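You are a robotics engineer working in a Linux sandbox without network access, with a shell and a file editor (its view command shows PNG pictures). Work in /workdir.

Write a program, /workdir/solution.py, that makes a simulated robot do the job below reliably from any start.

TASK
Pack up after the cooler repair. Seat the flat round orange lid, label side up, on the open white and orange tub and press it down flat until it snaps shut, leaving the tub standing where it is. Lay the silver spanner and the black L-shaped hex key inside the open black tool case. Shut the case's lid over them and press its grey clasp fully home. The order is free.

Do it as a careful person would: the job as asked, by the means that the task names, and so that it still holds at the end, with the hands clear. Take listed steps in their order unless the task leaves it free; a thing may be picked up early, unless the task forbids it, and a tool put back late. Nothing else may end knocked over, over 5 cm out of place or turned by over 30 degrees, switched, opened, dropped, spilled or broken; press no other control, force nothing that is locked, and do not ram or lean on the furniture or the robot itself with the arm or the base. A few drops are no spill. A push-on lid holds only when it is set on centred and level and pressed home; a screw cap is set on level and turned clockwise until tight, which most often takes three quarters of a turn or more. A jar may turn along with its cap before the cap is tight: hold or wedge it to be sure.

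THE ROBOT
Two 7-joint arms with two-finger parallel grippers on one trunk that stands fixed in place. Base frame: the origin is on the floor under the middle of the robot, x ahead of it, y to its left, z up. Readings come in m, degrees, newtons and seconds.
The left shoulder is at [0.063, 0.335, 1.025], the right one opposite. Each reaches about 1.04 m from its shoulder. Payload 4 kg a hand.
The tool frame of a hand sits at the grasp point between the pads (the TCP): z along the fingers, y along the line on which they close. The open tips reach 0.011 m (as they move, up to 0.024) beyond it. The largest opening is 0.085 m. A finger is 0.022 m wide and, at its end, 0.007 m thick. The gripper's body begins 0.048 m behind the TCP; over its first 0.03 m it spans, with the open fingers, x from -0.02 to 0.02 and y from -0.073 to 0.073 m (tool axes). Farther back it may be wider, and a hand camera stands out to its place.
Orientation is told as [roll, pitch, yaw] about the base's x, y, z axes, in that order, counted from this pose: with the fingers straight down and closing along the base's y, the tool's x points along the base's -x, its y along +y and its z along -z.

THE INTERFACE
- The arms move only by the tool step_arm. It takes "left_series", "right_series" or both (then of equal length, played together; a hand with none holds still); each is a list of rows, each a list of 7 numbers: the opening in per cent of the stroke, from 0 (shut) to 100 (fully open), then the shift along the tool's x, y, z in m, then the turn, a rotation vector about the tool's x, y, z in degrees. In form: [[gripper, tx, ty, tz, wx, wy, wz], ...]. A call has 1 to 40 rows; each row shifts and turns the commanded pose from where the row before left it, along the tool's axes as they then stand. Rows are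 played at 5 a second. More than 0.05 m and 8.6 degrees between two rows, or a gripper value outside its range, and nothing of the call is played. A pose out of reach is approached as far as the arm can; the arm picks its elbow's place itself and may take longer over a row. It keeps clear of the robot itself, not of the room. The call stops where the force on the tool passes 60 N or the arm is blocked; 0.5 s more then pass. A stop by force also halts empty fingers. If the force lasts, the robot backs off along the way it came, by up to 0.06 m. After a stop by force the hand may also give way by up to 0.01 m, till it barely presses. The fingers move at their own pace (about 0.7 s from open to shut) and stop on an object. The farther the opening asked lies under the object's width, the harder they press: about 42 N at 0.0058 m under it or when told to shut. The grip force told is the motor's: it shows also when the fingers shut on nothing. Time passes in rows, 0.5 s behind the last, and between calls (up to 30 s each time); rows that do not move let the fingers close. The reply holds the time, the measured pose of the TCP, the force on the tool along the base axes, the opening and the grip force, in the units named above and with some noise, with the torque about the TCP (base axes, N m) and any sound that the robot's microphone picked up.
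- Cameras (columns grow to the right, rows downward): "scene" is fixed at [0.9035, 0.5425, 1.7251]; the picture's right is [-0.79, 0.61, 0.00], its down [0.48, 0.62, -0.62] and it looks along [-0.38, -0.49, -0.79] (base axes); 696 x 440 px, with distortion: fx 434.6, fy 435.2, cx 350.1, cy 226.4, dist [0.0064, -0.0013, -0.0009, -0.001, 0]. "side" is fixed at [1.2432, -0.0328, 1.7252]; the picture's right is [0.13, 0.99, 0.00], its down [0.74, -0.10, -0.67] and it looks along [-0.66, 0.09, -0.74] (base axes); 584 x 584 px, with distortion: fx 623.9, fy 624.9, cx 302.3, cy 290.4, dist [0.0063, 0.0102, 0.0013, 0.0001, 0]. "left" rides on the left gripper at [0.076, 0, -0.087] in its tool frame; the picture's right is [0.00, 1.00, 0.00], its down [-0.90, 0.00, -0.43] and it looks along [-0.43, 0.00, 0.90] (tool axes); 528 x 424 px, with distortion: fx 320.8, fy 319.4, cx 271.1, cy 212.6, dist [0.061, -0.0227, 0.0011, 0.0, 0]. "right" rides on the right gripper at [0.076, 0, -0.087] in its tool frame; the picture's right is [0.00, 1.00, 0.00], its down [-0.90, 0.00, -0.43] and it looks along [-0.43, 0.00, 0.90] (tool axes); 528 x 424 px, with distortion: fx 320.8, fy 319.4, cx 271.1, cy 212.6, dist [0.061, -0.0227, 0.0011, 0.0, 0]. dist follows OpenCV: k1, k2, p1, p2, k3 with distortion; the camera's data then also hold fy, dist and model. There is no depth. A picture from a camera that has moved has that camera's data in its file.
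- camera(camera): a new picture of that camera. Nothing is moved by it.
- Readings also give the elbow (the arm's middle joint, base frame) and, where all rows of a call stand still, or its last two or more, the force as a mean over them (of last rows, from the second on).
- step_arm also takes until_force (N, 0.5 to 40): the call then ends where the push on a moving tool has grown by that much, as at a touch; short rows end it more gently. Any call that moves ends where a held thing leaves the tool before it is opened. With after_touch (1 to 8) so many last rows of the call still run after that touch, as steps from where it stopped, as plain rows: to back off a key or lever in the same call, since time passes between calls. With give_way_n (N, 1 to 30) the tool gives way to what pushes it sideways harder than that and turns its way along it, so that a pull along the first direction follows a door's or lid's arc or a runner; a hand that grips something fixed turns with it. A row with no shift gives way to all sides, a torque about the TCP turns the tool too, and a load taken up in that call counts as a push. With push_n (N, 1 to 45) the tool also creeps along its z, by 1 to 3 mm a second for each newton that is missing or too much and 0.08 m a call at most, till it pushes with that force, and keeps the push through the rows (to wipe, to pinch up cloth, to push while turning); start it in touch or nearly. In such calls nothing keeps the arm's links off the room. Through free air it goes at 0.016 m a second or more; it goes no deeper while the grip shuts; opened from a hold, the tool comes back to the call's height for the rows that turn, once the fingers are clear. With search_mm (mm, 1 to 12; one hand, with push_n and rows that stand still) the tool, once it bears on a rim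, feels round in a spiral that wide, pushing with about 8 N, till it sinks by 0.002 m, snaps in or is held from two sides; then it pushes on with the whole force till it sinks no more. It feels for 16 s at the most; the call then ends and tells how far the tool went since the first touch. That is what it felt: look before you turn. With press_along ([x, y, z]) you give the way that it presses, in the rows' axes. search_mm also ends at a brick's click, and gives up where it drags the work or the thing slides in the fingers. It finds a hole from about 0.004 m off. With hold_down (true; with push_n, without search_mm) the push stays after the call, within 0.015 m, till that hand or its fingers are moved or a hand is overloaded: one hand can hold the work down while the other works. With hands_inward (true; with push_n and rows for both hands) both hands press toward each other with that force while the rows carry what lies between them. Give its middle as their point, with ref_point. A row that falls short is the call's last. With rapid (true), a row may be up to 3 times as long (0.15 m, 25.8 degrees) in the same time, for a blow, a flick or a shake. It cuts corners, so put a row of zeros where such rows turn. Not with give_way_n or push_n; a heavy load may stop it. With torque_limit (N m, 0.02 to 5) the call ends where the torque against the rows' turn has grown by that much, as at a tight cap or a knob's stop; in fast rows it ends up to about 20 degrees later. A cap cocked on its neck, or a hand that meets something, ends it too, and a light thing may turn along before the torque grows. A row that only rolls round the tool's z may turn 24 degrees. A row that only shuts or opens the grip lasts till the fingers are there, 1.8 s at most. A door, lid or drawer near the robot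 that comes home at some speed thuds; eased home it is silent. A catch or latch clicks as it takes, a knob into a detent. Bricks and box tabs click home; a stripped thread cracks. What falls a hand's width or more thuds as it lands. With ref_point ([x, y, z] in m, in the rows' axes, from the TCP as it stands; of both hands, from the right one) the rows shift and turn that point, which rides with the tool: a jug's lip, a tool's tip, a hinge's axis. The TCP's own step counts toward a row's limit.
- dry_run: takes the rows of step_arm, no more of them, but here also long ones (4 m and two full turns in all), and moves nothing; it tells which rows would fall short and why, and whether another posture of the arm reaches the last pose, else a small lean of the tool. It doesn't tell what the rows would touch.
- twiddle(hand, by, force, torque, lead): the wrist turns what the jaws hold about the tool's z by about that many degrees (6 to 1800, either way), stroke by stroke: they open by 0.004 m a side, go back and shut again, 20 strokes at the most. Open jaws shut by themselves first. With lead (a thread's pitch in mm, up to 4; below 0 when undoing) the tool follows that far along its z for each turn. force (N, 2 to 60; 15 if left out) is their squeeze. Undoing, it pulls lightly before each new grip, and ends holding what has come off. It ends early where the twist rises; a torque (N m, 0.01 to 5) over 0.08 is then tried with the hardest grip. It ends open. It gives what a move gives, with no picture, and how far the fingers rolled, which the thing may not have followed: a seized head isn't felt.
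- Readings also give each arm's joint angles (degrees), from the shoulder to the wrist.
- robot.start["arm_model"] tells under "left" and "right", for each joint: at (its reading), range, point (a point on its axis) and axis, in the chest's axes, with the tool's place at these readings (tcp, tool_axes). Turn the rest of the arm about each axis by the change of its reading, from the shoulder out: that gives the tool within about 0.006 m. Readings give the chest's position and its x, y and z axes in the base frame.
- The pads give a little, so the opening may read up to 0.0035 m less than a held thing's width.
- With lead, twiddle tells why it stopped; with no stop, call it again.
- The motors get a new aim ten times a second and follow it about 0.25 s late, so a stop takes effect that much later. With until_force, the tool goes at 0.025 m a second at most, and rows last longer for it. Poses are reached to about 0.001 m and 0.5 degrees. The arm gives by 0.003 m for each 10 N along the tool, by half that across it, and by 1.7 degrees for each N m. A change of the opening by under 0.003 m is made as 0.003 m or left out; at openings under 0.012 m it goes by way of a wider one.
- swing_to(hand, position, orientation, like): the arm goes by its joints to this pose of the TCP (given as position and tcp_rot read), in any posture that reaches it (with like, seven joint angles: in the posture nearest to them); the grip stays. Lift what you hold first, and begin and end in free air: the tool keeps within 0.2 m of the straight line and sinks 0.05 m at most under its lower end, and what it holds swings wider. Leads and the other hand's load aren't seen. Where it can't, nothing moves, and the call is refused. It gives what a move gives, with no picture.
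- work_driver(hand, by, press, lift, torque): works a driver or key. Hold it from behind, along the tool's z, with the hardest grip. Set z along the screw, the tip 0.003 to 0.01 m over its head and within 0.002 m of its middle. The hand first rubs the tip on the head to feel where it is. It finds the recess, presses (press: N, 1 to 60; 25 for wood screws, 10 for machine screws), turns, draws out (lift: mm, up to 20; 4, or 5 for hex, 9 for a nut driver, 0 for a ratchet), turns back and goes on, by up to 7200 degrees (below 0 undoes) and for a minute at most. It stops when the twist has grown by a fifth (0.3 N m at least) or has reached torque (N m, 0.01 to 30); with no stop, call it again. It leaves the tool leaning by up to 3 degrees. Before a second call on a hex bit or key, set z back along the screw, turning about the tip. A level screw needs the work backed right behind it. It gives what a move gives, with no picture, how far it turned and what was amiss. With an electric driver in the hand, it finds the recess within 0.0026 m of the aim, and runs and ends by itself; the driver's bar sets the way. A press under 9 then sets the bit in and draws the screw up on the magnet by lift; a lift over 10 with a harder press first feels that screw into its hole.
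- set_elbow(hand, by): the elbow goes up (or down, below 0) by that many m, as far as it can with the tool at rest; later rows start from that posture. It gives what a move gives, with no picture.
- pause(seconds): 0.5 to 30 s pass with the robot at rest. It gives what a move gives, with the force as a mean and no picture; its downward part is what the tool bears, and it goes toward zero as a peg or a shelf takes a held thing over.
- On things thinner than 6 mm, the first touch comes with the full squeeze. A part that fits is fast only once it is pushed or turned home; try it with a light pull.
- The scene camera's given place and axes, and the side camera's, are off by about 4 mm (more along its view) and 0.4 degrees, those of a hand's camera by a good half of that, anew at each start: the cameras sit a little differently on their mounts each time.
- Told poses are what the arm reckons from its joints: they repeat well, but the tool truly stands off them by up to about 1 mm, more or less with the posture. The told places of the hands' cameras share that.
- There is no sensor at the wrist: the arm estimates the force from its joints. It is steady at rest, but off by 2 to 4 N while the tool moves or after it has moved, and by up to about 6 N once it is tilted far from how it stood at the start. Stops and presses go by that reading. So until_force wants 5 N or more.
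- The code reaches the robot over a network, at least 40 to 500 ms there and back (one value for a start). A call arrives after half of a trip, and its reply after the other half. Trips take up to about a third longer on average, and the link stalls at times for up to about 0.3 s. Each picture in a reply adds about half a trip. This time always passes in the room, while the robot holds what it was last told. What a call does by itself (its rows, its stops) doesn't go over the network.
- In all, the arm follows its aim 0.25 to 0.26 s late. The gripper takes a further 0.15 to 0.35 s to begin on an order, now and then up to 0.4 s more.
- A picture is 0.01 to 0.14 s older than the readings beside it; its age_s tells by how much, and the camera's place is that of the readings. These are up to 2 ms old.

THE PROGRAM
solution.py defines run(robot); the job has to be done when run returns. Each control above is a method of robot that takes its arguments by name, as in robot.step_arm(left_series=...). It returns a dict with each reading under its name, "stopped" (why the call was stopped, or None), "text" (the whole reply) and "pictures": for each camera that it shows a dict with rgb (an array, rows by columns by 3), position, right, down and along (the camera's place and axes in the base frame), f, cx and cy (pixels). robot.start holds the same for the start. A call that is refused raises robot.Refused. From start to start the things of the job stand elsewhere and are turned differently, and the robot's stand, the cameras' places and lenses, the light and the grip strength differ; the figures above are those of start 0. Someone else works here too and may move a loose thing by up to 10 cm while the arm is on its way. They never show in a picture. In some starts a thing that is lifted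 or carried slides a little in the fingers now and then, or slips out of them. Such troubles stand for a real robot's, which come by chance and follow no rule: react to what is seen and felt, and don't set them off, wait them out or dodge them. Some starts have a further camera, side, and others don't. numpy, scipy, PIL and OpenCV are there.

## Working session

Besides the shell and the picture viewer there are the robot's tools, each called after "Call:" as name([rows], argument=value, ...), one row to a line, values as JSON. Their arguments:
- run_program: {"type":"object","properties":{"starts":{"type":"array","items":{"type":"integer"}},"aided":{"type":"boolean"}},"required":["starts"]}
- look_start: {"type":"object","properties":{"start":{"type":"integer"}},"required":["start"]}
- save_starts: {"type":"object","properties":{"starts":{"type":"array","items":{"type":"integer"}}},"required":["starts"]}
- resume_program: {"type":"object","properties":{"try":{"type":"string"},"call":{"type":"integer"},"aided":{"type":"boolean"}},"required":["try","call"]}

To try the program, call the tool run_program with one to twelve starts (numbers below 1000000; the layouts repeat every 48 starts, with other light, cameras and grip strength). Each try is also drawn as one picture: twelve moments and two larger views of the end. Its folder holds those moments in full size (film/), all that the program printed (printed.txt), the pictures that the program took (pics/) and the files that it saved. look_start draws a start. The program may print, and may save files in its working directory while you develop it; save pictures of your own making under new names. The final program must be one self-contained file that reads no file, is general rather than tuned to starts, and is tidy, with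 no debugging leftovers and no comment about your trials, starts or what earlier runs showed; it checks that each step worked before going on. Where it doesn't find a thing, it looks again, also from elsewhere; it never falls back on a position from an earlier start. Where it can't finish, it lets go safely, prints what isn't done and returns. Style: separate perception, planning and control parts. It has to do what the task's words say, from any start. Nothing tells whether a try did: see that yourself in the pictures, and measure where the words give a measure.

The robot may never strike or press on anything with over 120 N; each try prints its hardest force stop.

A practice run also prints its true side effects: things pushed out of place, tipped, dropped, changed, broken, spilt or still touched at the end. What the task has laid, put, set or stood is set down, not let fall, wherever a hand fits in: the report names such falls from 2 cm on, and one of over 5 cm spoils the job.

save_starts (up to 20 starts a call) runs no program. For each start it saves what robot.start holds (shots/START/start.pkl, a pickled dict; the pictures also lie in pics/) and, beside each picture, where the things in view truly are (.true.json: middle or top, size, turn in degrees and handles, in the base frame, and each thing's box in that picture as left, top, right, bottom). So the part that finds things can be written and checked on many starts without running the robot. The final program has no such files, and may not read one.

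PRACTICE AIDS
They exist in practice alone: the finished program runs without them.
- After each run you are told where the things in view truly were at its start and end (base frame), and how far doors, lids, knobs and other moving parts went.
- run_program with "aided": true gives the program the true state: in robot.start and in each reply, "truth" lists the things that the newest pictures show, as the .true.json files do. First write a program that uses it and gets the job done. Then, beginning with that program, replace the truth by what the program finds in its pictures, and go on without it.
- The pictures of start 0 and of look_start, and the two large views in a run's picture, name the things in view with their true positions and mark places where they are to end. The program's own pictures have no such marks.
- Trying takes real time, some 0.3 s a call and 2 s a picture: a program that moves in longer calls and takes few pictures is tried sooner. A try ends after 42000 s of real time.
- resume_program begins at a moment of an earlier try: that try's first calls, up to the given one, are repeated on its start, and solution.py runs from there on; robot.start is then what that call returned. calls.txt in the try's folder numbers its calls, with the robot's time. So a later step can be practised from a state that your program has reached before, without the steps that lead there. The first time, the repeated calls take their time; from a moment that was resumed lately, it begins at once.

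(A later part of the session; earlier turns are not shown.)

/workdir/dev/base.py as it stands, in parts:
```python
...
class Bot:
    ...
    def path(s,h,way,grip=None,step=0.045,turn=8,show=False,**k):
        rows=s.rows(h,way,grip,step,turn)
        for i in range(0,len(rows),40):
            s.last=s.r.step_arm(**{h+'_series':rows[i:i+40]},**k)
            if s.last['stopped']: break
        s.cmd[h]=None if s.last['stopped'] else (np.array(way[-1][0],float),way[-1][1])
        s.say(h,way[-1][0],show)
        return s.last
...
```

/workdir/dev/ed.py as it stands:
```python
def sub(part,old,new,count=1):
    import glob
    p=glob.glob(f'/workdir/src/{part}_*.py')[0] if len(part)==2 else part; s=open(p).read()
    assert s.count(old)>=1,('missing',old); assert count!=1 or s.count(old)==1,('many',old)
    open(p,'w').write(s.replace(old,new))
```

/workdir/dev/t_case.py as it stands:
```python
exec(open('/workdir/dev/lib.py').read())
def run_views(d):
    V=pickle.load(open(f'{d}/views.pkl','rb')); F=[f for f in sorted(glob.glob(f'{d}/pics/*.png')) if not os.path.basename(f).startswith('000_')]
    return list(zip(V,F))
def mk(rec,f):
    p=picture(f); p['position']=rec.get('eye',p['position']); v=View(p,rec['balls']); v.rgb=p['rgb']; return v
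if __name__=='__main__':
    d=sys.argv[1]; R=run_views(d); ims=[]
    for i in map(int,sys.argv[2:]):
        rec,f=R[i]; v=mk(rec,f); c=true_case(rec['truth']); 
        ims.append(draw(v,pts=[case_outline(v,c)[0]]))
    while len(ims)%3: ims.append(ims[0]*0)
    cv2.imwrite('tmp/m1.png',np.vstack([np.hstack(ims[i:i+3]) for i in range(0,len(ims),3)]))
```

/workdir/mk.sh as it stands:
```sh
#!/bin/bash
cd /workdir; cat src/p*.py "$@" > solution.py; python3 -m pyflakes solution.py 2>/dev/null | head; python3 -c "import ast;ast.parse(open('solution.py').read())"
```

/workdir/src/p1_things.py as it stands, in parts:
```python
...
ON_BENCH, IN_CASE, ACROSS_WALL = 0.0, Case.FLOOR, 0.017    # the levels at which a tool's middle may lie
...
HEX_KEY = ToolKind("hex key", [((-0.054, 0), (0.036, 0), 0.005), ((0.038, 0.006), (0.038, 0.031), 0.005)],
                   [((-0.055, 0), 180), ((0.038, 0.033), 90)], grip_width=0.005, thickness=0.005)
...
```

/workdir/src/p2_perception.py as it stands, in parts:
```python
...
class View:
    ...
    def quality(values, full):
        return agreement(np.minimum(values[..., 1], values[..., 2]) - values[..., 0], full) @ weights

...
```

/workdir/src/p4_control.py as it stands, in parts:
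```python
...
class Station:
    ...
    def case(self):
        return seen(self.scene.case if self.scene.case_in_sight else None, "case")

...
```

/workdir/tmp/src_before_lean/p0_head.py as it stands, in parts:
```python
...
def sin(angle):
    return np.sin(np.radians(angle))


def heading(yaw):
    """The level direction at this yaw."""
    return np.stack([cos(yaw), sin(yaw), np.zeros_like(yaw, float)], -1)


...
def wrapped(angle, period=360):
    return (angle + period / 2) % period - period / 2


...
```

```bash
cd /workdir && sed -n 1,400p src/p4*.py
```

```text
# ================================================================ control

class Setback(Exception):
    """A step did not go as planned. It may be tried again after a new look."""


class Unseen(Setback):
    """A thing that is needed is not in the pictures."""


def planned(plan, purpose):
    if plan is None:
        raise Setback(f"no way to {purpose}")
    return plan


def seen(thing, name):
    if thing is None:
        raise Unseen(f"the {name} is not seen")
    return thing


class Body:
    """The robot's arms, grippers and cameras, with the last readings and each hand's aim."""
    FAST, BRISK, SLOW, CREEPING = 0.035, 0.018, 0.008, 0.003    # metres a row

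    def __init__(self, robot):
        self.robot, self.readings, self.sounds = robot, robot.start, []
        self.arms = {hand: Arm(robot.start, hand) for hand in HANDS}
        self.aims = {hand: self.pose(hand) for hand in HANDS}
        self.openings = dict.fromkeys(HANDS, STROKE)
        self.fixed_cameras = [name for name in robot.start["pictures"] if name not in HANDS]
        self.mounts = defaultdict(lambda: Mount(np.zeros(3), 0.55))     # as told, until a picture shows better
        for camera, picture in robot.start["pictures"].items():
            self.learn_mount(camera, picture)

    def pose(self, hand):
        turned = Rotation.from_euler("xyz", self.readings[hand + "_tcp_rot"], degrees=True)
        return Pose(np.array(self.readings[hand + "_position"]), turned.as_matrix() @ FINGERS_DOWN)

    def posture(self, hand):
        return np.radians(self.readings[hand + "_joint angles"])

    def width(self, hand):
        return self.readings[hand + "_grip_width"]

    def force(self, hand):
        return np.array(self.readings[hand + "_wrist_force"])

    def is_at(self, hand, goal, slack=0.004):
        pose = self.pose(hand)
        return np.linalg.norm(goal.p - pose.p) < slack and np.linalg.norm(turn_between(pose.R, goal.R)) < 500 * slack

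    def learn_mount(self, camera, picture):
        if camera in HANDS and self.width(camera) > STROKE - 0.001 and self.mounts[camera].quality < 0.75:
            self.mounts[camera] = max(self.mounts[camera], find_mount(picture), key=lambda mount: mount.quality)

    def view(self, camera):
        picture = self.call("camera", camera=camera)["pictures"][camera]
        self.learn_mount(camera, picture)
        balls = [carried(hand_balls(self.width(hand)), [self.pose(hand)])[0] for hand in HANDS]
        balls += [self.arms[hand].link_balls(self.posture(hand)) for hand in HANDS]
        return View(picture, np.vstack(balls), self.mounts[camera].shift)

    def call(self, control, **arguments):
        try:
            return getattr(self.robot, control)(**arguments)
        except self.robot.Refused as refusal:
            raise Setback(f"{control} was refused: {refusal}") from None

    def note(self, reply):
        self.readings = reply
        self.sounds += re.findall(r"heard: (\w+)", reply["text"])

    def series(self, hand, way):
        """Rows that lead through these poses with the hand's present opening."""
        grip = 100 * self.openings[hand] / STROKE
        return [[float(x) for x in (grip, *(b.p - a.p) @ a.R, *turn_between(a.R, b.R))] for a, b in zip(way, way[1:])]

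    def play(self, hand, way, **how):
        """Plays the way's rows, and tells whether they ran to their end."""
        rows = self.series(hand, way)
        for first in range(0, len(rows), 40):
            self.note(self.call("step_arm", **{hand + "_series": rows[first:first + 40]}, **how))
            if self.readings["stopped"]:
                self.aims[hand] = self.pose(hand)
                return False
        self.aims[hand] = way[-1]
        return True

    def can_follow(self, hand, poses):
        """Asks the robot whether the arm reaches all along this way from where it stands."""
        rows = self.series(hand, traced([self.aims[hand], *poses], 0.15, 30))
        return "fall short" not in self.call("dry_run", **{hand + "_series": rows[:40]})["text"]

    def follow(self, hand, poses, pace, **how):
        """Goes through the poses, and tells whether nothing stopped the hand."""
        return self.play(hand, traced([self.aims[hand], *poses], pace, min(8.0, 300 * pace)), **how)

    def move(self, hand, poses, pace=FAST):
        """A move through free air, which has to arrive."""
        for slack in (0.002, 0.005):
            if not self.follow(hand, poses, pace):
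                raise Setback(f"the {hand} hand was stopped: {self.readings['stopped']}")
            if self.is_at(hand, poses[-1], slack):
                return
            self.aims[hand], poses, pace = self.pose(hand), poses[-1:], self.SLOW
        raise Setback(f"the {hand} hand fell short")

    def feel(self, hand, goal, force=6):
        """Goes gently toward the goal, and tells whether it touched something on the way."""
        return not self.follow(hand, [goal], self.CREEPING, until_force=force)

    def press(self, hand, direction, force, rows=6, **how):
        """Presses on the spot, and tells whether the arm could keep the force up."""
        along = (direction @ self.pose(hand).R).tolist()
        kept = self.play(hand, [self.aims[hand]] * (rows + 1), push_n=force, press_along=along, **how)
        self.aims[hand] = self.pose(hand)
        return kept

    def ease_off(self, hand, shift):
        """Leaves a thing that the hand has pressed on, without sliding along it."""
        self.follow(hand, [shifted(self.aims[hand], shift)], self.SLOW)
        self.aims[hand] = self.pose(hand)

    def grip(self, hand, opening):
        if opening != self.openings[hand]:
            self.openings[hand] = opening
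            self.play(hand, [self.aims[hand]] * 3)

    def swing(self, hand, goal, like):
        orientation = Rotation.from_matrix(goal.R @ FINGERS_DOWN).as_euler("xyz", degrees=True)
        self.note(self.call("swing_to", hand=hand, position=goal.p.tolist(), orientation=orientation.tolist(),
                            like=np.degrees(like).tolist()))
        if self.readings["stopped"]:
            self.aims[hand] = self.pose(hand)
            raise Setback(f"the {hand} arm was stopped: {self.readings['stopped']}")
        self.aims[hand] = goal

    def travel(self, plan):
        """Goes to the plan's first pose by the plan's route."""
        hand, goal = plan.hand, plan.poses[0]
        if plan.load is None:
            self.grip(hand, STROKE)
        if plan.route is None:
            self.move(hand, [goal], self.FAST if plan.load is None else self.BRISK)
        else:
            for q in plan.route[:-1]:
                self.swing(hand, self.arms[hand].forward(q)[0], q)
            self.swing(hand, goal, plan.route[-1])


class Station:
    """The robot at the bench: it looks, keeps the scene up to date, and takes its hands to places."""
    VIEWPOINTS = ([("left", 0.44, 0.0)],
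                  [("left", 0.58, 0.15), ("left", 0.36, 0.55), ("right", 0.58, -0.15), ("right", 0.4, -0.62)])

    def __init__(self, robot):
        self.body, self.scene = Body(robot), Scene()
        self.at_work = {}   # for each hand, the plan to whose start it went last
        self.failed = []    # plans that ended in a setback; others are preferred
        self.searched = []  # places from which a tool was sought in vain
        self.overviews = []     # the fixed cameras' last pictures of the case

    def planner(self):
        return Planner(self.body.arms, self.scene, {hand: self.body.posture(hand) for hand in HANDS}, self.failed)

    def go(self, plan):
        """Takes the hand to the plan's start, in a posture from which it can carry the plan out."""
        body, hand = self.body, plan.hand
        self.at_work.pop(hand, None)
        if plan.route is None and not body.can_follow(hand, plan.poses):
            planner = self.planner()
            planner.find_route(plan, planner.other_arm(hand))
        try:
            planned(plan if plan.route or body.can_follow(hand, plan.poses[:1]) else None, f"turn the {hand} arm")
            body.travel(plan)
        except Setback:
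            self.failed.append(plan)
            raise
        if len(plan.poses) > 1:
            self.at_work[hand] = plan
        return plan

    def go_by(self, options, purpose):
        return self.go(planned(self.planner().best(options), purpose))

    def park(self, *hands):
        for hand in hands or sorted(HANDS, key=lambda hand: (-self.body.pose(hand).p[2].round(2), hand == "left")):
            options = parking_options(hand)
            if not self.body.is_at(hand, options[0].poses[0], 0.01):
                self.go_by(options, f"draw the {hand} arm back")

    def withdraw(self):
        """After a setback: the hands let go and leave by the way they came."""
        body = self.body
        for hand, plan in list(self.at_work.items()):
            self.failed.append(plan)
            with contextlib.suppress(Setback):
                if not body.is_at(hand, plan.poses[0], 0.02):
                    if body.width(hand) > body.openings[hand] + 0.002:
                        body.grip(hand, min(body.width(hand) + 0.015, STROKE))
                    body.ease_off(hand, -0.035 * body.pose(hand).R[:, 2])
                    body.move(hand, plan.poses[:1], body.BRISK)
        self.at_work.clear()

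    @contextlib.contextmanager
    def forgiving(self, is_done):
        """A setback that comes when the step's aim is met only makes the hands withdraw."""
        try:
            yield
        except Setback:
            if not is_done():
                raise
            self.withdraw()

    def glance(self):
        """Looks over the bench from where the hands are parked."""
        self.park()
        self.take_in([self.body.view(hand) for hand in HANDS])

    def survey(self, thorough=False):
        """Looks over the bench from more places."""
        body, scene = self.body, self.scene
        self.park()
        views = [body.view(hand) for hand in HANDS]
        for hand, x, y in self.VIEWPOINTS[0] + self.VIEWPOINTS[1] * thorough:
            self.park(other_hand(hand))
            plan = self.planner().best([Option(0, hand, [survey_pose(y, x)], STROKE)])
            if plan:
                views.append(body.view(self.go(plan).hand))
        self.park()
        if thorough:
            views += [body.view(camera) for camera in body.fixed_cameras]
        scene.bench = seen(scene.bench or find_bench(views), "bench")
        scene.cooler = scene.cooler or find_cooler(views, scene.bench)
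        self.take_in(views)
        scene.clutter = find_clutter(views, scene.bench, scene.standing())

    def take_in(self, views):
        scene = self.scene
        others = scene.standing(but=("case", "clasp", "tub", "lid"))
        case = find_case(views, scene.bench, others, scene.case) or find_case(views, scene.bench, others)
        if case:
            scene.move_case(case)
        scene.case_in_sight = case is not None
        scene.lid = find_lid(views, scene)
        if not scene.lid_is_on_tub():
            scene.tub = find_tub(views, scene)
        elif scene.tub is None or level_gap(scene.tub, scene.lid) > 0.03:
            scene.tub = on_bench(*scene.lid[:2], TUB_HEIGHT)
        scene.lid_upturned = scene.lid is None
        if scene.lid_upturned:
            scene.lid = find_upturned_lid(views, scene)
        known = scene.standing()
        scene.clutter = [block for block in scene.clutter if all(thing.distance(block.centre) > 0.02 for thing in known)]
        tools = [find_tool(views, kind, scene) for kind in TOOLS if kind not in scene.stowed]
        scene.tools = {tool.kind: tool for tool in tools if tool}

    def case(self):
        return seen(self.scene.case if self.scene.case_in_sight else None, "case")

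    def check_case(self, hand):
        """Measures the case anew with this hand's camera, and tells how far off it was."""
        scene, before = self.scene, self.scene.case
        case = find_case([self.body.view(hand)], scene.bench, scene.standing(but=("case", "clasp")), before, True)
        if case is None:
            raise Setback("the case is not seen from close by")
        scene.move_case(case)
        return case.moved_from(before)

    def confirm_case(self, hand):
        """The last look before the hand goes to the case."""
        if self.check_case(hand) > 0.02:
            raise Setback("the case is not where it was")
        self.scene.case_handled = True

    def case_has_left(self):
        """Whether the fixed cameras show that the case has left its place since they were last asked."""
        before, self.overviews = self.overviews, [self.body.view(camera) for camera in self.body.fixed_cameras]
        return any(has_left(*pair, self.scene.case.shell()) for pair in zip(before, self.overviews))

    def track_case(self, free_hand):
        """Keeps track of the case while the other hand is at work, and tells whether it has moved."""
        if not self.case_has_left():
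            return False
        self.go_by(viewing_options(self.planner(), self.scene.case.origin, [free_hand]), "look at the case")
        try:
            return self.check_case(free_hand) > 0.012
        finally:
            self.park(free_hand)

    def look_for(self, kind):
        """The tool, sought from a new side where it was last held, and in the case."""
        place = self.scene.last_held.get(kind, self.case().at(0.02, 0, 0))
        plan = self.go_by(viewing_options(self.planner(), place, avoid=self.searched), f"look for the {kind.name}")
        view = self.body.view(plan.hand)
        self.park(plan.hand)
        tool = find_stray_tool(view, kind, self.scene, place)
        if tool is None:
            self.searched.append(view.eye)
        return tool


# ---------------------------------------------------------------- the tools

def holds(body, hand, width):
    return max(width - 0.004, 0.003) < body.width(hand) < width + 0.004


def pick_tool(station, tool, plan):
    """Takes the tool up, and gives it as it lay and the pose in which it was gripped."""
    body, hand, kind = station.body, station.go(plan).hand, tool.kind
    found = find_tool_again(body.view(hand), tool, station.scene)
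    if found is None:
        raise Setback(f"the {kind.name} is not where it was")
    off_middle = plan.off_middle
    if "case" in plan.touches:      # the fingers keep their distance from the wall
        off_middle += (tool.origin - found.origin) @ found.axes[:, 0]
        station.scene.case_handled = True
    grip = tool_grip_pose(found, plan.lean, plan.side, off_middle)
    body.grip(hand, plan.opening)
    body.move(hand, [backed_off(grip, 0.02)], body.BRISK)
    if body.feel(hand, grip, 8) and not body.is_at(hand, grip, 0.002):
        raise Setback(f"the fingers met something over the {kind.name}")
    body.follow(hand, [shifted(grip, -0.004 * UP)], body.CREEPING)     # or the fingers ride up as they shut
    body.grip(hand, 0)
    if holds(body, hand, kind.grip_width):
        body.move(hand, [lifted_tool(found, grip)], body.SLOW)
    if not holds(body, hand, kind.grip_width):
        raise Setback(f"the {kind.name} is not in the fingers")
    del station.at_work[hand]
    return found, grip


def carry_tool(station, hand, tool, grip, placing):
    """Takes the lifted tool to over its place, and on to a new one if the case is moved meanwhile."""
    body = station.body
    station.track_case(other_hand(hand))
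    for _ in range(3):
        planner = station.planner()
        plans = itertools.islice(planner.plans(placing(planner, station.scene, hand, tool, grip)), 8)
        plan = next((plan for plan in plans if body.can_follow(hand, plan.poses[1:])), None)
        body.move(hand, planned(plan, f"lay the {tool.kind.name} down").poses[1:-3])
        if not station.track_case(other_hand(hand)):
            return plan
    raise Setback("the case does not stay put")


def lay_tool(body, plan, kind):
    hand, (*_, down, over, away) = plan.hand, plan.poses
    body.move(hand, [shifted(down, 0.02 * UP)], body.BRISK)
    if not holds(body, hand, kind.grip_width):
        raise Setback(f"the {kind.name} has slipped out")
    if body.feel(hand, down, 8) and not body.is_at(hand, down, 0.012):
        body.move(hand, [over], body.BRISK)
        raise Setback(f"the {kind.name} met something on its way down")
    body.grip(hand, plan.opening)
    body.move(hand, [over, away], body.BRISK)
    return plan.laid


def transfer_tool(station, tool, plan, placing):
    """Picks the tool up and lays it down by one of placing's options; if that fails, on the bench."""
    body, hand, kind = station.body, plan.hand, tool.kind
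    tool, grip = pick_tool(station, tool, plan)
    try:
        return lay_tool(body, carry_tool(station, hand, tool, grip, placing), kind)
    except Setback:
        if holds(body, hand, kind.grip_width):
            lay_tool(body, carry_tool(station, hand, tool, grip, relay_options), kind)
        raise
    finally:
        station.scene.last_held[kind] = on_bench(*body.pose(hand).p[:2])


def rake_tool(station, tool, plan):
    body, hand, (_, above, down, drawn, *away) = station.body, station.go(plan).hand, plan.poses
    found = find_tool_again(body.view(hand), tool, station.scene)
    if found is None or level_gap(found.origin, tool.origin) > 0.008:
        raise Setback(f"the {tool.kind.name} is not where it was")
    body.grip(hand, plan.opening)
    body.move(hand, [above], body.BRISK)
    body.feel(hand, down)
    body.follow(hand, [drawn], body.SLOW, until_force=12)
    body.move(hand, away, body.BRISK)


def sweep_tool(station, tool, plan):
    body, scene, hand, (_, before, past, *away) = station.body, station.scene, station.go(plan).hand, plan.poses
    body.grip(hand, 0)
    body.move(hand, [shifted(before, 0.02 * UP)], body.BRISK)
    scene.case_handled, scene.last_held[tool.kind] = True, tool.origin
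    if body.feel(hand, before, 8):
        raise Setback(f"the fingers met something beside the {tool.kind.name}")
    body.follow(hand, [past], body.SLOW, until_force=8)
    scene.swept.append(tool)
    body.move(hand, away, body.BRISK)
```

```bash
cd /workdir && sed -n 400,760p src/p4*.py; cat src/p5*.py
```

```text
    body.move(hand, away, body.BRISK)


def free_tool(station, tool, plan):
    """Draws the tool away from what hems it in, with a finger tip."""
    body, hand, (_, down, drawn, *away) = station.body, station.go(plan).hand, plan.poses
    body.grip(hand, 0)
    come_down_on(body, hand, shifted(down, 0.006 * UP), tool.kind.name, 0.009)
    station.scene.case_handled = True
    station.scene.last_held[tool.kind] = tool.origin + drawn.p - down.p
    body.follow(hand, [shifted(body.aims[hand], drawn.p - down.p)], 0.006, push_n=12,
                press_along=(-UP @ down.R).tolist())
    body.aims[hand] = body.pose(hand)
    body.move(hand, away, body.BRISK)


def check_stowed(station, hand, laid):
    """Looks at the tool that has just been laid in the case."""
    body, scene, kind = station.body, station.scene, laid.kind
    body.grip(hand, STROKE)
    if station.case_has_left():
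        raise Setback("the case is not where it was")
    tool = find_tool([body.view(hand)], kind, scene, laid.origin, IN_CASE) or laid
    print("in case:", kind.name, tool is laid, (tool.origin - laid.origin).round(3))
    if scene.case.bears(tool):
        raise Setback(f"the {kind.name} does not lie flat in the case")
    return tool


def bring_within_reach(station, tool):
    """Moves a tool that cannot be taken to the case from where it lies."""
    scene, planner = station.scene, station.planner()
    relay = plan_tool_transfer(planner, scene, tool, relay_options)
    if relay:
        return transfer_tool(station, tool, relay, relay_options)
    for move, options in ((sweep_tool, sweeping_options), (rake_tool, raking_options), (free_tool, freeing_options)):
        plan = planner.best(options(planner, scene, tool))
        if plan:
            return move(station, tool, plan)
    raise Setback(f"no way to reach the {tool.kind.name}")


def stow_tool(station, kind):
    """Lays the tool in the case, or else brings it to where that can be done; tells whether it is in."""
    scene = station.scene
    station.case()
    station.case_has_left()
    tool = seen(scene.tools.get(kind) or station.look_for(kind), kind.name)
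    plan = plan_tool_transfer(station.planner(), scene, tool, stowing_options)
    if plan:
        scene.stowed[kind] = check_stowed(station, plan.hand, transfer_tool(station, tool, plan, stowing_options))
    elif tool.level == IN_CASE and not scene.may_lean(tool):
        scene.stowed[kind] = tool
    else:
        bring_within_reach(station, tool)
    return kind in scene.stowed


# ---------------------------------------------------------------- the case

def shut_case(station):
    """Takes the lid's edge loosely between the fingers and eases it down."""
    body, scene = station.body, station.scene
    plan = station.go_by(lowering_options(scene.case), "reach the case's lid")
    hand, (_, astride, *arc, sliding_off, away) = plan.hand, plan.poses
    station.confirm_case(hand)
    body.move(hand, [backed_off(astride, 0.035)], body.BRISK)
    if body.feel(hand, astride, 8):
        raise Setback("the fingers met the case's lid")
    body.grip(hand, plan.opening)
    body.move(hand, arc, 0.006)
    body.move(hand, [sliding_off], body.CREEPING)
    body.move(hand, [away], body.BRISK)
    scene.case = Case(*scene.case.origin[:2], scene.case.yaw, 0)


def come_down_on(body, hand, pose, name, slack=0.005):
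    """The finger tips feel for a top, which they should find in this pose."""
    body.move(hand, [shifted(pose, 0.016 * UP)], body.BRISK)
    body.feel(hand, shifted(pose, -0.01 * UP))
    if abs(body.pose(hand).p[2] - pose.p[2]) > slack:
        raise Setback(f"the {name} is not felt where it should be")


def draw_along(body, hand, shift, depth):
    """The finger tips bear on what they touch, by aiming this deep into it, and slide it."""
    bearing = shifted(body.pose(hand), -depth * UP)
    drawn = shifted(bearing, shift + 0.003 * unit(shift))   # the arm lags under the drag
    body.follow(hand, [bearing, drawn], 0.006)
    return drawn


def drag_case(station, shift):
    body, scene = station.body, station.scene
    plan = station.go_by(case_drag_options(station.planner(), station.case(), shift), "slide the case")
    hand, down = plan.hand, plan.poses[2]
    station.confirm_case(hand)
    body.grip(hand, plan.opening)
    come_down_on(body, hand, down, "shut case", 0.007)
    draw_along(body, hand, shift, 0.012)
    scene.move_case(scene.case.put(*(scene.case.origin + shift)[:2], scene.case.yaw))
    scene.case_handled = True
    body.ease_off(hand, 0.04 * UP)
    body.move(hand, plan.poses[-1:], body.BRISK)


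def hold_case(station, pinch):
    """The other hand bears on the shut lid, so that the case stays put when its clasp is pressed."""
    body = station.body
    plan = station.go(planned(plan_holding(station.planner(), pinch, station.scene.case), "hold the case"))
    body.grip(plan.hand, 0)
    come_down_on(body, plan.hand, plan.poses[-1], "shut case")
    station.scene.case_handled = True
    for force in (38, 30, 24):      # as hard as the arm can in this posture
        body.press(plan.hand, -UP, force - 12)
        if body.press(plan.hand, -UP, force, hold_down=True):
            return plan
    raise Setback("the case cannot be held down")


def raise_flap(body, case, pinch):
    """Pinches the flap lightly and swings it up, unless it stands up already."""
    hand = pinch.hand
    above, beside, *arc = clasp_lift(case, pinch.lean, pinch.side)
    body.grip(hand, PINCH_OPENING)
    body.move(hand, [above], body.BRISK)
    if body.feel(hand, beside, 8):
        raise Setback("the fingers met something over the clasp")
    body.grip(hand, Case.FLAP_WIDTH - 0.0025)
    if body.width(hand) > Case.FLAP_WIDTH + 0.004:
        raise Setback("the fingers hold something wider than the clasp")
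    if body.width(hand) > Case.FLAP_WIDTH - 0.002:
        body.follow(hand, arc, 0.002)
    body.grip(hand, PINCH_OPENING)


def press_clasp(body, case, pinch):
    """Presses ever harder on the raised flap, until it clicks or the case slides off."""
    hand, ahead = pinch.hand, case.axes[:, 0]
    before = clasp_push(case, pinch.lean, pinch.side)
    body.move(hand, [shifted(before, 0.006 * ahead)], body.SLOW)
    body.grip(hand, 0)
    body.feel(hand, shifted(before, -0.04 * ahead), 8)
    if pinch.lean < 0:      # the tips' edge bears on the flap: higher up it has more leverage
        body.ease_off(hand, 0.006 * ahead)
        higher = shifted(body.aims[hand], (before.p[2] + 0.007 - body.aims[hand].p[2]) * UP)
        body.move(hand, [higher], body.SLOW)
        body.feel(hand, shifted(higher, -0.015 * ahead), 8)
    downward = np.clip((pinch.lean + 8) / 80, 0, 0.27)    # just enough not to ride up the flap
    for force in (15, 22, 28, 33, 37, 42):
        kept = body.press(hand, unit(-ahead - downward * UP), force, rows=8)
        if not kept or "click" in body.sounds or (before.p - body.pose(hand).p) @ ahead > 0.06:
            break
    print("clasp force", force)
    body.ease_off(hand, 0.04 * unit(ahead + 0.25 * UP))
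    body.move(hand, pinch.poses[:1], body.BRISK)


def close_clasp(station):
    """Does the next thing toward a clasped case, and tells whether the clasp has clicked home."""
    body, scene = station.body, station.scene
    if station.case().opening > 0:
        shut_case(station)
        return False
    shift = planned(plan_case_shift(station.planner(), scene), "reach the clasp")
    if shift.any():
        drag_case(station, shift)
        return False
    pinch = station.go(planned(plan_clasping(station.planner(), scene.case), "reach the clasp"))
    station.confirm_case(pinch.hand)
    hold = hold_case(station, pinch)
    station.confirm_case(pinch.hand)
    body.sounds.clear()
    with station.forgiving(lambda: "click" in body.sounds):
        raise_flap(body, scene.case, pinch)
        press_clasp(body, scene.case, pinch)
        body.ease_off(hold.hand, 0.05 * UP)
        body.move(hold.hand, hold.poses[:1], body.BRISK)
    if "click" not in body.sounds:
        raise Setback("the clasp did not click")
    return True


def put_case_back(station):
    """Slides the case back if the robot has moved it, and tells whether it was seen in its place."""
    shift = station.scene.case_home - station.case().origin
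    if np.linalg.norm(shift) < 0.02:
        return True
    drag_case(station, shift)
    return False


# ---------------------------------------------------------------- the orange lid

def slide_lid(station):
    """Draws the lid with a finger tip until its rim juts over the bench's edge."""
    body, scene = station.body, station.scene
    goal = planned(plan_lid_slide(station.planner(), scene), "take the lid")
    plan = station.go_by(stroke_options(station.planner(), [scene.lid, goal], ("lid", "bench")), "slide the lid")
    hand, R = plan.hand, plan.poses[0].R
    for _ in range(4):
        view = body.view(hand)
        lid = find_lying_lid(view, scene)
        if lid is None or level_gap(lid, scene.lid) > 0.025:
            raise Setback("the lid is not where it was")
        scene.lid, scene.bench = lid, find_bench_edge(view, scene.bench, goal)
        if abs(scene.bench.depth(lid) - OVER_EDGE) < 0.005 and level_gap(lid, goal) < 0.02:
            return station.park(hand)
        goal = goal - (scene.bench.depth(goal) - OVER_EDGE) * scene.bench.axes[:, 0]
        body.grip(hand, 0)
        come_down_on(body, hand, tip_on(lid - scene.lid_upturned * LID_SKIRT * UP, R), "lid")
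        drawn = draw_along(body, hand, goal - lid, 0.003)
        body.move(hand, [shifted(drawn, 0.02 * UP), backed_off(drawn, 0.12)], body.BRISK)
        body.grip(hand, STROKE)
        scene.lid = goal
    raise Setback("the lid does not follow the finger")


def take_lid(station):
    """Takes the jutting lid by its rim; gives the plan, and the lid's place in the hand's axes."""
    body, scene = station.body, station.scene
    plan = station.go(planned(plan_lid_grip(station.planner(), scene, scene.lid), "take the lid"))
    hand, (_, grip, *lifted) = plan.hand, plan.poses
    body.grip(hand, plan.opening)
    if body.feel(hand, grip, 8):
        raise Setback("the fingers met something at the lid")
    body.grip(hand, 0)
    if not holds(body, hand, LID_HEIGHT):
        raise Setback("the lid is not in the fingers")
    body.move(hand, lifted, body.SLOW)
    return plan, label_in_hand(scene.lid, scene.lid_upturned, grip)


def see_held_lid(station, hand, in_hand, view):
    """The lid's place in the hand's axes as this picture shows it, or None."""
    pose = station.body.pose(hand)
    expected = pose.p + pose.R @ in_hand
    lid = find_lid([view], station.scene, [expected[2] - BENCH], expected)
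    if lid is not None and level_gap(lid, expected) < 0.045:
        return (lid - pose.p) @ pose.R
    return None


def bring_lid(station, hand, in_hand):
    """Brings the lid beside the tub, where the other hand's camera sees both; gives them and the picture."""
    body, scene, watcher = station.body, station.scene, other_hand(hand)
    R, eyes = body.aims[hand].R, []
    for _ in range(4):
        plan = station.go_by(lid_place_options(hand, scene.tub, in_hand, R), "bring the lid to the tub")
        station.go(planned(plan_watching(station.planner(), plan, scene.tub, eyes), "watch the lid"))
        view = body.view(watcher)
        held, tub = see_held_lid(station, hand, in_hand, view), find_tub([view], scene)
        if held is None or tub is None:
            eyes.append(view.eye)
        elif level_gap(tub, scene.tub) < 0.02:
            return held, tub, view
        else:
            in_hand, scene.tub = held, tub
        station.park(watcher)
    raise Setback("lid and tub are not seen side by side")


def lower_lid(station, hand, in_hand):
    """Lowers the lid onto the tub's rim, watched all the way; gives the tub and the poses that follow."""
    body = station.body
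    in_hand, tub, first_view = bring_lid(station, hand, in_hand)
    R = body.aims[hand].R
    body.move(hand, lid_place_poses(tub, in_hand, R)[1:2], body.SLOW)
    held = see_held_lid(station, hand, in_hand, body.view(other_hand(hand)))
    in_hand = in_hand if held is None else held
    hover, above, laid, *rest = lid_place_poses(tub, in_hand, R)
    body.move(hand, [above], body.SLOW)
    body.feel(hand, laid, 8)
    hiding = [lid_block(pose.p + R @ in_hand) for pose in (hover, laid)]
    tub_stands = looks_unchanged(first_view, body.view(other_hand(hand)), tub_block(tub), hiding)
    if not (tub_stands and holds(body, hand, LID_HEIGHT)):
        body.move(hand, [above, shifted(hover, 0.02 * UP)], body.SLOW)
        raise Setback("the lid has slipped out" if tub_stands else "the tub is not where it was")
    return tub, rest


def return_lid(station, taking, in_hand):
    """Lays the held lid back on the bench's edge."""
    hand, way_back = taking.hand, taking.poses[:0:-1]
    station.park(other_hand(hand))
    station.go_by([Option(0, hand, way_back, LID_OPENING, ("bench",), load=lid_load(in_hand))], "put the lid back")
    station.body.move(hand, way_back[1:], station.body.SLOW)
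    station.at_work[hand] = taking


def lay_lid(station):
    """Carries the lid to the tub, lays it on the rim and pushes it on into its seat."""
    body, scene = station.body, station.scene
    taking, in_hand = take_lid(station)
    hand, on_edge, scene.lid = taking.hand, scene.lid, None
    try:
        tub, (clear, before, pushed, away) = lower_lid(station, hand, in_hand)
    except Setback:
        if holds(body, hand, LID_HEIGHT):
            return_lid(station, taking, in_hand)
            scene.lid = on_edge
        raise
    body.grip(hand, LID_OPENING)
    body.move(hand, [clear], body.SLOW)
    body.grip(hand, 0)
    body.move(hand, [before], body.SLOW)
    body.follow(hand, [pushed], 0.002, until_force=10)
    body.move(hand, [before, away], body.SLOW)
    lid = seen(find_lid([body.view(other_hand(hand))], scene, [LID_ON_TUB], tub), "lid")
    print("lid off", (lid - tub).round(4))
    if level_gap(lid, tub) > 0.03:
        raise Setback("the lid is not on the tub")
    scene.lid = scene.tub + lid - tub
    station.park(other_hand(hand), hand)


def press_lid(station):
    """A finger tip draws the loose lid to the tub's middle, if it is not there, and presses it until it snaps."""
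    body, scene = station.body, station.scene
    to_middle = (scene.tub - scene.lid) * (1, 1, 0)
    plan = station.go_by(stroke_options(station.planner(), [scene.lid], ("lid", "tub")), "press the lid")
    hand, R = plan.hand, plan.poses[0].R
    lid = find_lid([body.view(hand)], scene, [LID_ON_TUB], scene.lid)
    if lid is None or level_gap(lid, scene.lid) > 0.02:
        raise Setback("the tub is not where it was")
    body.sounds.clear()
    with station.forgiving(lambda: "snap" in body.sounds):
        body.grip(hand, 0)
        come_down_on(body, hand, tip_on(lid + to_middle, R), "lid", 0.008)
        if np.linalg.norm(to_middle) > 0.003:
            draw_along(body, hand, to_middle, 0.003)
        for force in (15, 22, 28, 33, 39, 45):
            if not body.press(hand, -UP, force) or "snap" in body.sounds:
                break
        print("pressed", force, body.sounds)
        body.ease_off(hand, 0.04 * UP)
        body.move(hand, plan.poses[-2:], body.BRISK)
    if "snap" not in body.sounds:
        raise Setback("the lid did not snap")


def seal_tub(station):
    """Puts the lid on the tub, if it is not there, and snaps it shut."""
    seen(station.scene.lid, "lid")
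    seen(station.scene.tub, "tub")
    if not station.scene.lid_is_on_tub():
        slide_lid(station)
        lay_lid(station)
    press_lid(station)
    return True


# ================================================================ the job

TRIES, ROUNDS = 7, 2


def carry_out(station, step):
    """Repeats a step, each time after a new look, until it tells that it is done."""
    search = station.scene.bench is None
    for tried in range(TRIES):
        try:
            if search:
                station.survey(thorough=tried > 0)
            else:
                station.glance()
            search = False
            if step(station):
                return True
        except Setback as setback:
            print(f"setback: {setback}")
            search = search or isinstance(setback, Unseen)
            station.withdraw()
    return False


Step = namedtuple("Step", "action needs if_undone")

STOW_SPANNER = Step(lambda station: stow_tool(station, SPANNER), (), "the spanner is not in the case")
STOW_HEX_KEY = Step(lambda station: stow_tool(station, HEX_KEY), (), "the hex key is not in the case")
CLOSE_CASE = Step(close_clasp, (STOW_SPANNER, STOW_HEX_KEY), "the case is not shut and clasped")
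SEAL_TUB = Step(seal_tub, (), "the lid is not snapped onto the tub")


def run(robot):
    station = Station(robot)
    undone, case_in_place = [STOW_SPANNER, STOW_HEX_KEY, CLOSE_CASE, SEAL_TUB], True
    for step in undone * ROUNDS:
        if step in undone and not any(needed in undone for needed in step.needs):
            if carry_out(station, step.action):
                undone.remove(step)
            if step is CLOSE_CASE:
                case_in_place = carry_out(station, put_case_back)
    with contextlib.suppress(Setback):
        station.park()
    faults = [step.if_undone for step in undone] + ["the case is not back in its place"] * (not case_in_place)
    print("not done: " + "; ".join(faults) if faults else "done")
```

```bash
cd /workdir && cat dev/t_lean.py && cat dev/x_drop.py && cat dev/ed.py && cat dev/trace.py && ls runs | tail -12
```

```text
exec(open('/workdir/dev/t_case.py').read().split("if __name__")[0])
def true_tool(T,k):
    t=T[k.name]; return np.array(t['centre']),t['yaw'],t['tilt']
def test(run,idx):
    R=run_views('runs/'+run); st,sc=true_scene(int(run.split('start')[1])); ims=[]
    for i,k in idx:
        rec,f=R[i]; v=mk(rec,f); sc.case=true_case(rec['truth']); c,yaw,tilt=true_tool(rec['truth'],k); t0=time.time(); cs,ys,_=true_tool(rec["truth"],SPANNER); sc.stowed={SPANNER:Tool(SPANNER,*cs[:2],ys,level=0.004)} if k is HEX_KEY else {}
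        t,q=tool_sighting(v,k,sc,sc.case.at(0,0.1,0),ACROSS_WALL); s=find_stray_tool(v,k,sc,c+[0.03,0.02,0])
        print(i,k.name,'true',((c-sc.case.origin)@sc.case.axes).round(3),round(wrapped(yaw-sc.case.yaw)),tilt,'| q',round(q,2),t and (((t.origin-c)@yawed(yaw)*1000)[:2].round().tolist(),round(wrapped(t.yaw-yaw,180)),bool(sc.case.bears(t))),'stray',s and s.level,f'{time.time()-t0:.1f}s')
        im=draw(v,pts=[t.outline()+ACROSS_WALL*UP] if t else []); u=v.pixels(c).round().astype(int); im=cv2.copyMakeBorder(im,100,100,100,100,0)[u[1]:u[1]+200,u[0]:u[0]+200]; ims.append(cv2.resize(im,(260,260)))
    while len(ims)%6: ims.append(ims[0]*0)
    cv2.imwrite('tmp/m1.png',np.vstack([np.hstack(ims[i:i+6]) for i in range(0,len(ims),6)]))
if len(sys.argv)==1: test('029_start9',[(i,HEX_KEY) for i in(126,150,155,160,172,177,182,194,14,53,78,99)])
else: test(sys.argv[1],[(int(a[1:]),SPANNER if a[0]=='s' else HEX_KEY) for a in sys.argv[2:]])


# ---- experiment: let tools go over the case's walls, then recover
def run(robot):
    station=Station(robot); body=station.body; scene=station.scene; station.survey()
    specs=[(SPANNER,0.02,90),(SPANNER,-0.02,45),(SPANNER,0.0,15),(HEX_KEY,0.018,90),(HEX_KEY,-0.015,-80),(HEX_KEY,-0.005,45),(HEX_KEY,0.008,0)]
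    for kind,off,angle in specs:
        try:
            station.glance(); case=scene.case
            tool=scene.stowed.pop(kind,None) or scene.tools[kind]
            side=np.sign(case.axes[1,1])*-1
            if abs(case.axes[1,1])>0.7: target=case.at(0.02,side*(0.125+off),0); along=case.yaw
            else: target=case.at(0.094+off,0.05,0); along=case.yaw+90
            def placing(planner,scene,hand,tool,grip):
                return tool_place_options(planner,scene,hand,tool,grip,target[None],0.03,lambda o,yaw:np.array([0.0 if abs(wrapped(yaw-along-angle,180))<=7.5 else np.inf]))
            plan=planned(plan_tool_transfer(station.planner(),scene,tool,placing),'test'); hand=plan.hand
            tool,grip=pick_tool(station,tool,plan); carry_tool(station,hand,tool,grip,placing); body.grip(hand,0.04)
            body.move(hand,[backed_off(body.aims[hand],0.06)],body.BRISK)
            scene.last_held[kind]=on_bench(*body.pose(hand).p[:2])
            t=[t for t in body.readings['truth'] if t['name']==kind.name]
            print('DROP',kind.name,off,angle,[(((np.array(x['centre'])-case.origin)@case.axes).round(3),round(wrapped(x['yaw']-case.yaw)),x.get('tilt')) for x in t])
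            print('  ->',carry_out(station,lambda s:stow_tool(s,kind)))
        except (Setback,KeyError) as e: print('test failed',repr(e)); station.withdraw()
    station.park()
def sub(part,old,new,count=1):
    import glob
    p=glob.glob(f'/workdir/src/{part}_*.py')[0] if len(part)==2 else part; s=open(p).read()
    assert s.count(old)>=1,('missing',old); assert count!=1 or s.count(old)==1,('many',old)
    open(p,'w').write(s.replace(old,new))


# ---- development tracing
import json as _json, pickle as _pickle, time as _time, traceback as _tb, sys as _sys
_log=open('trace.txt','w'); _views=[]; _T={}; _n=[0]
def _where():
    return '<'.join([f.name for f in _tb.extract_stack()[:-2] if f.name not in('play','follow','run','<module>','attempt','_run','_run_code','_run_module_as_main')][::-1][:3])
def _brief(reply):
    o=''
    for t in reply.get('truth',[]):
        k=t['name']+(' body' if t['name']=='tool case' and 'top' not in t else ''); v=[t.get(x) for x in('centre','yaw','tilt','now') if x in t]
        if k not in _T or str(_T[k][0])!=str(v): o+=f' | {k[-9:]} {v}'.replace(', ',' ')
        _T[k]=(v,t)
    return o
_note=Body.note
def _traced_note(self,reply):
    old=self.readings; _note(self,reply); _n[0]+=1
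    h=max(HANDS,key=lambda h:np.abs(np.subtract(reply[h+'_joint angles'],old[h+'_joint angles'])).sum()+1000*abs(reply[h+'_grip_width']-old[h+'_grip_width']))
    print(_n[0],f"{reply['clock']:.0f}",_where(),h[0],reply[h+'_position'],'F',reply[h+'_wrist_force'],'w',reply[h+'_grip_width'],(reply['stopped'] or '')[:70],re.findall(r'heard: .*',reply['text']) or '',_brief(reply),file=_log,flush=True)
Body.note=_traced_note
_vinit=View.__init__
def _traced_view(self,camera):
    real=self.robot; got=[]
    class Spy:
        Refused=real.Refused
        def camera(s,**k): got.append(real.camera(**k)); return got[0]
    def init(v,picture,*a): _vinit(v,picture,*a); got[1:]=a[:1]
    self.robot=Spy(); View.__init__=init
    try: v=_view(self,camera)
    finally: self.robot=real; View.__init__=_vinit
    _n[0]+=1; print(_n[0],"VIEW",len(_views),camera,_where()[:30],_brief(got[0]),file=_log,flush=True)
    _views.append(dict(call=_n[0],camera=camera,where=_where(),balls=got[1],eye=v.eye,truth={k:x[1] for k,x in _T.items()},seen=[t['name'] for t in got[0].get('truth',[])])); _pickle.dump(_views,open('views.pkl','wb'))
    return v
_view=Body.view; Body.view=_traced_view
def _show(x):
    if isinstance(x,Placed): return f"{x.origin[:2].round(4)} {wrapped(x.yaw):.1f} {getattr(x,'opening','')}{'?' if getattr(x,'opening_in_doubt',0) else ''}{getattr(x,'level','')}"
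    if isinstance(x,Mount): return f'{(x.shift*1000).round(1)} {x.quality:.2f}'
    if isinstance(x,Option): return f"{x.hand} {x.cost:.2f} "+str({k:np.round(v,2).tolist() for k,v in vars(x).items() if k in('leans','lean','side','back','off_middle')})
    return str(np.round(x,4)) if isinstance(x,np.ndarray) else str(x)[:80]
def _spy(name):
    f=globals()[name]
    def g(*a,**k):
        t=_time.process_time(); r=f(*a,**k); print('     ',name,_show(r),f'{_time.process_time()-t:.1f}s',file=_log,flush=True); return r
    globals()[name]=g
for _f in [n for n in list(globals()) if n.startswith(('find_','plan_')) and n not in('find_border','find_circle','find_mount','find_lying_lid')]: _spy(_f)
def _plain(x):
    if isinstance(x,(Placed,Block,Scene)): return ('obj',type(x).__name__,_plain(vars(x)))
    if isinstance(x,ToolKind): return ('kind',x.name)
    if isinstance(x,dict): return ('dict',[(_plain(k),_plain(v)) for k,v in x.items()])
    if isinstance(x,list): return [_plain(v) for v in x]
    return x
_withdraw=Station.withdraw; _dumps=[]
def _traced_withdraw(self):
    print('      SETBACK',len(_dumps),_sys.exc_info()[1],file=_log,flush=True)
    _dumps.append((_plain(self.scene),{h:self.body.posture(h) for h in HANDS})); _pickle.dump(_dumps,open('scenes.pkl','wb')); _withdraw(self)
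Station.withdraw=_traced_withdraw
_hl=has_left
def has_left(before,after,blocks):
    c=after.thinned(after.tint-before.tint)[after.silhouette(blocks)&(before.thinned(before.tint)<0.5)]
    print('      has_left',int(np.sum(c>0.45)),int(np.isfinite(c).sum()),len(c),file=_log,flush=True); return _hl(before,after,blocks)
028_start9
029_start9
030_start10
030_start3
030_start4
030_start5
030_start6
030_start7
031_start6
032_start6
033_start11
034_start9
```

```bash
cd /workdir && cat > tmp/e20.py <<'EOF'
import sys; sys.path.insert(0,'dev')
from ed import sub
sub('p1','''    def level_at(self, point):''','''    def crosses_wall(self, points, yaw):
        """Whether a bar at this yaw would cross the wall that is nearest to each point, not run along it."""
        nearest = np.abs(np.abs((points - self.origin) @ self.axes)[..., :2] - self.HALF).argmin(-1)
        return np.abs(heading(yaw) @ self.axes)[nearest] > sin(25)

    def level_at(self, point):''')
sub('p2','''        scores = quality(top[rows, columns], clear)
''','''        scores = quality(top[rows, columns], clear)
        if level == ACROSS_WALL and kind is HEX_KEY:
            scores *= ~may_be_shadow(scene, grid[tuple(spots.T)], yaw)
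''')
sub('p2','''def tool_sighting(view''','''def may_be_shadow(scene, points, yaw):
    """Whether a dark line at this yaw through each point runs along the case's wall, or along a tool in it."""
    along = ~scene.case.crosses_wall(points, yaw)
    for tool in scene.stowed.values():
        if abs(wrapped(yaw - tool.yaw, 180)) < 15:
            along |= np.abs((points - tool.origin) @ tool.axes[:, 1]) < 0.02
    return along


def tool_sighting(view''')
EOF
python3 tmp/e20.py && ./mk.sh && grep -n "VIEW" runs/034_start9/trace.txt | grep -n "look_for" | cut -c1-80 | tail -20; python3 dev/t_lean.py
```

```text
15:57:32 VIEW 14 left look_for<stow_tool<<lambda> 
27:106:60 VIEW 26 left look_for<stow_tool<<lambda> 
47:187:110 VIEW 46 left look_for<stow_tool<<lambda> 
67:270:161 VIEW 66 left look_for<stow_tool<<lambda> 
72:300:178 VIEW 71 left look_for<stow_tool<<lambda> 
84:348:205 VIEW 83 left look_for<stow_tool<<lambda> 
104:425:253 VIEW 103 left look_for<stow_tool<<lambda> 
116:459:275 VIEW 115 right look_for<stow_tool<<lambda> 
128:496:300 VIEW 127 left look_for<stow_tool<<lambda> 
140:532:324 VIEW 139 left look_for<stow_tool<<lambda> 
152:567:347 VIEW 151 right look_for<stow_tool<<lambda> 
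164:604:372 VIEW 163 right look_for<stow_tool<<lambda> 
176:638:394 VIEW 175 right look_for<stow_tool<<lambda> 
126 hex key true [0.043 0.146 0.021] 63 156 | q 0.53 ([9.0, 11.0], -14, True) stray 0.0 3.7s
150 hex key true [0.022 0.096 0.005] 73 75 | q 0.52 ([6.0, -3.0], 4, True) stray 0.004 2.4s
155 hex key true [0.017 0.098 0.006] 71 70 | q 0.5 ([7.0, -5.0], 3, True) stray 0.004 2.1s
160 hex key true [0.017 0.097 0.006] 72 70 | q 0.55 ([5.0, -6.0], 0, True) stray 0.004 3.0s
172 hex key true [0.017 0.097 0.006] 72 70 | q 0.51 ([5.0, -7.0], 0, True) stray 0.004 2.4s
177 hex key true [0.026 0.097 0.005] 65 83 | q 0.48 ([2.0, -3.0], 1, True) stray 0.004 2.7s
182 hex key true [0.027 0.095 0.005] 71 104 | q 0.47 ([2.0, 6.0], 1, True) stray 0.004 2.4s
194 hex key true [0.027 0.095 0.005] 71 104 | q 0.41 ([4.0, -2.0], -6, True) stray None 2.2s
14 hex key true [0.24  0.211 0.002] 165 0 | q 0.38 ([205.0, 152.0], 84, True) stray 0.0 1.4s
53 hex key true [0.24  0.204 0.002] 165 0 | q 0.37 ([176.0, 112.0], 68, True) stray 0.0 1.5s
78 hex key true [0.25  0.201 0.002] 165 0 | q 0.45 ([237.0, 111.0], 72, True) stray 0.0 1.3s
99 hex key true [0.25  0.201 0.002] 165 0 | q 0.43 ([231.0, 111.0], 70, True) stray 0.0 1.3s
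```

```bash
cd /workdir && python3 dev/t_lean.py 034_start9 h66 h83 h103 h115 h127 h139 h151 h163 h175 s14 s26 s46
```

```text
66 hex key true [0.266 0.187 0.002] 162 0 | q 0.35 ([185.0, 85.0], 77, True) stray 0.0 1.3s
83 hex key true [-0.012  0.158  0.019] 80 21 | q 0.61 ([-13.0, -14.0], 0, True) stray 0.0 2.3s
103 hex key true [0.002 0.102 0.006] 103 84 | q 0.68 ([7.0, -2.0], 2, True) stray 0.004 2.6s
115 hex key true [0.002 0.102 0.006] 103 84 | q 0.37 ([-26.0, -7.0], 10, True) stray None 2.5s
127 hex key true [0.002 0.102 0.006] 103 84 | q 0.49 ([-3.0, -1.0], 2, True) stray 0.004 2.4s
139 hex key true [0.002 0.102 0.006] 103 84 | q 0.59 ([-8.0, -2.0], 2, True) stray 0.004 1.9s
151 hex key true [0.002 0.102 0.006] 103 84 | q 0.68 ([7.0, -1.0], 7, True) stray 0.004 2.4s
163 hex key true [0.002 0.102 0.006] 103 84 | q 0.39 ([26.0, -8.0], -64, True) stray None 2.2s
175 hex key true [0.002 0.102 0.006] 103 84 | q 0.52 ([6.0, -3.0], 6, True) stray 0.004 2.0s
14 spanner true [0.021 0.142 0.024] 83 18 | q 0.87 ([6.0, -2.0], -7, True) stray 0.0 0.4s
26 spanner true [0.016 0.021 0.007] 68 1 | q 0.89 ([14.0, -3.0], -6, False) stray 0.004 0.3s
46 spanner true [0.03  0.095 0.021] 46 12 | q 0.93 ([1.0, 0.0], 1, True) stray 0.004 0.5s
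```

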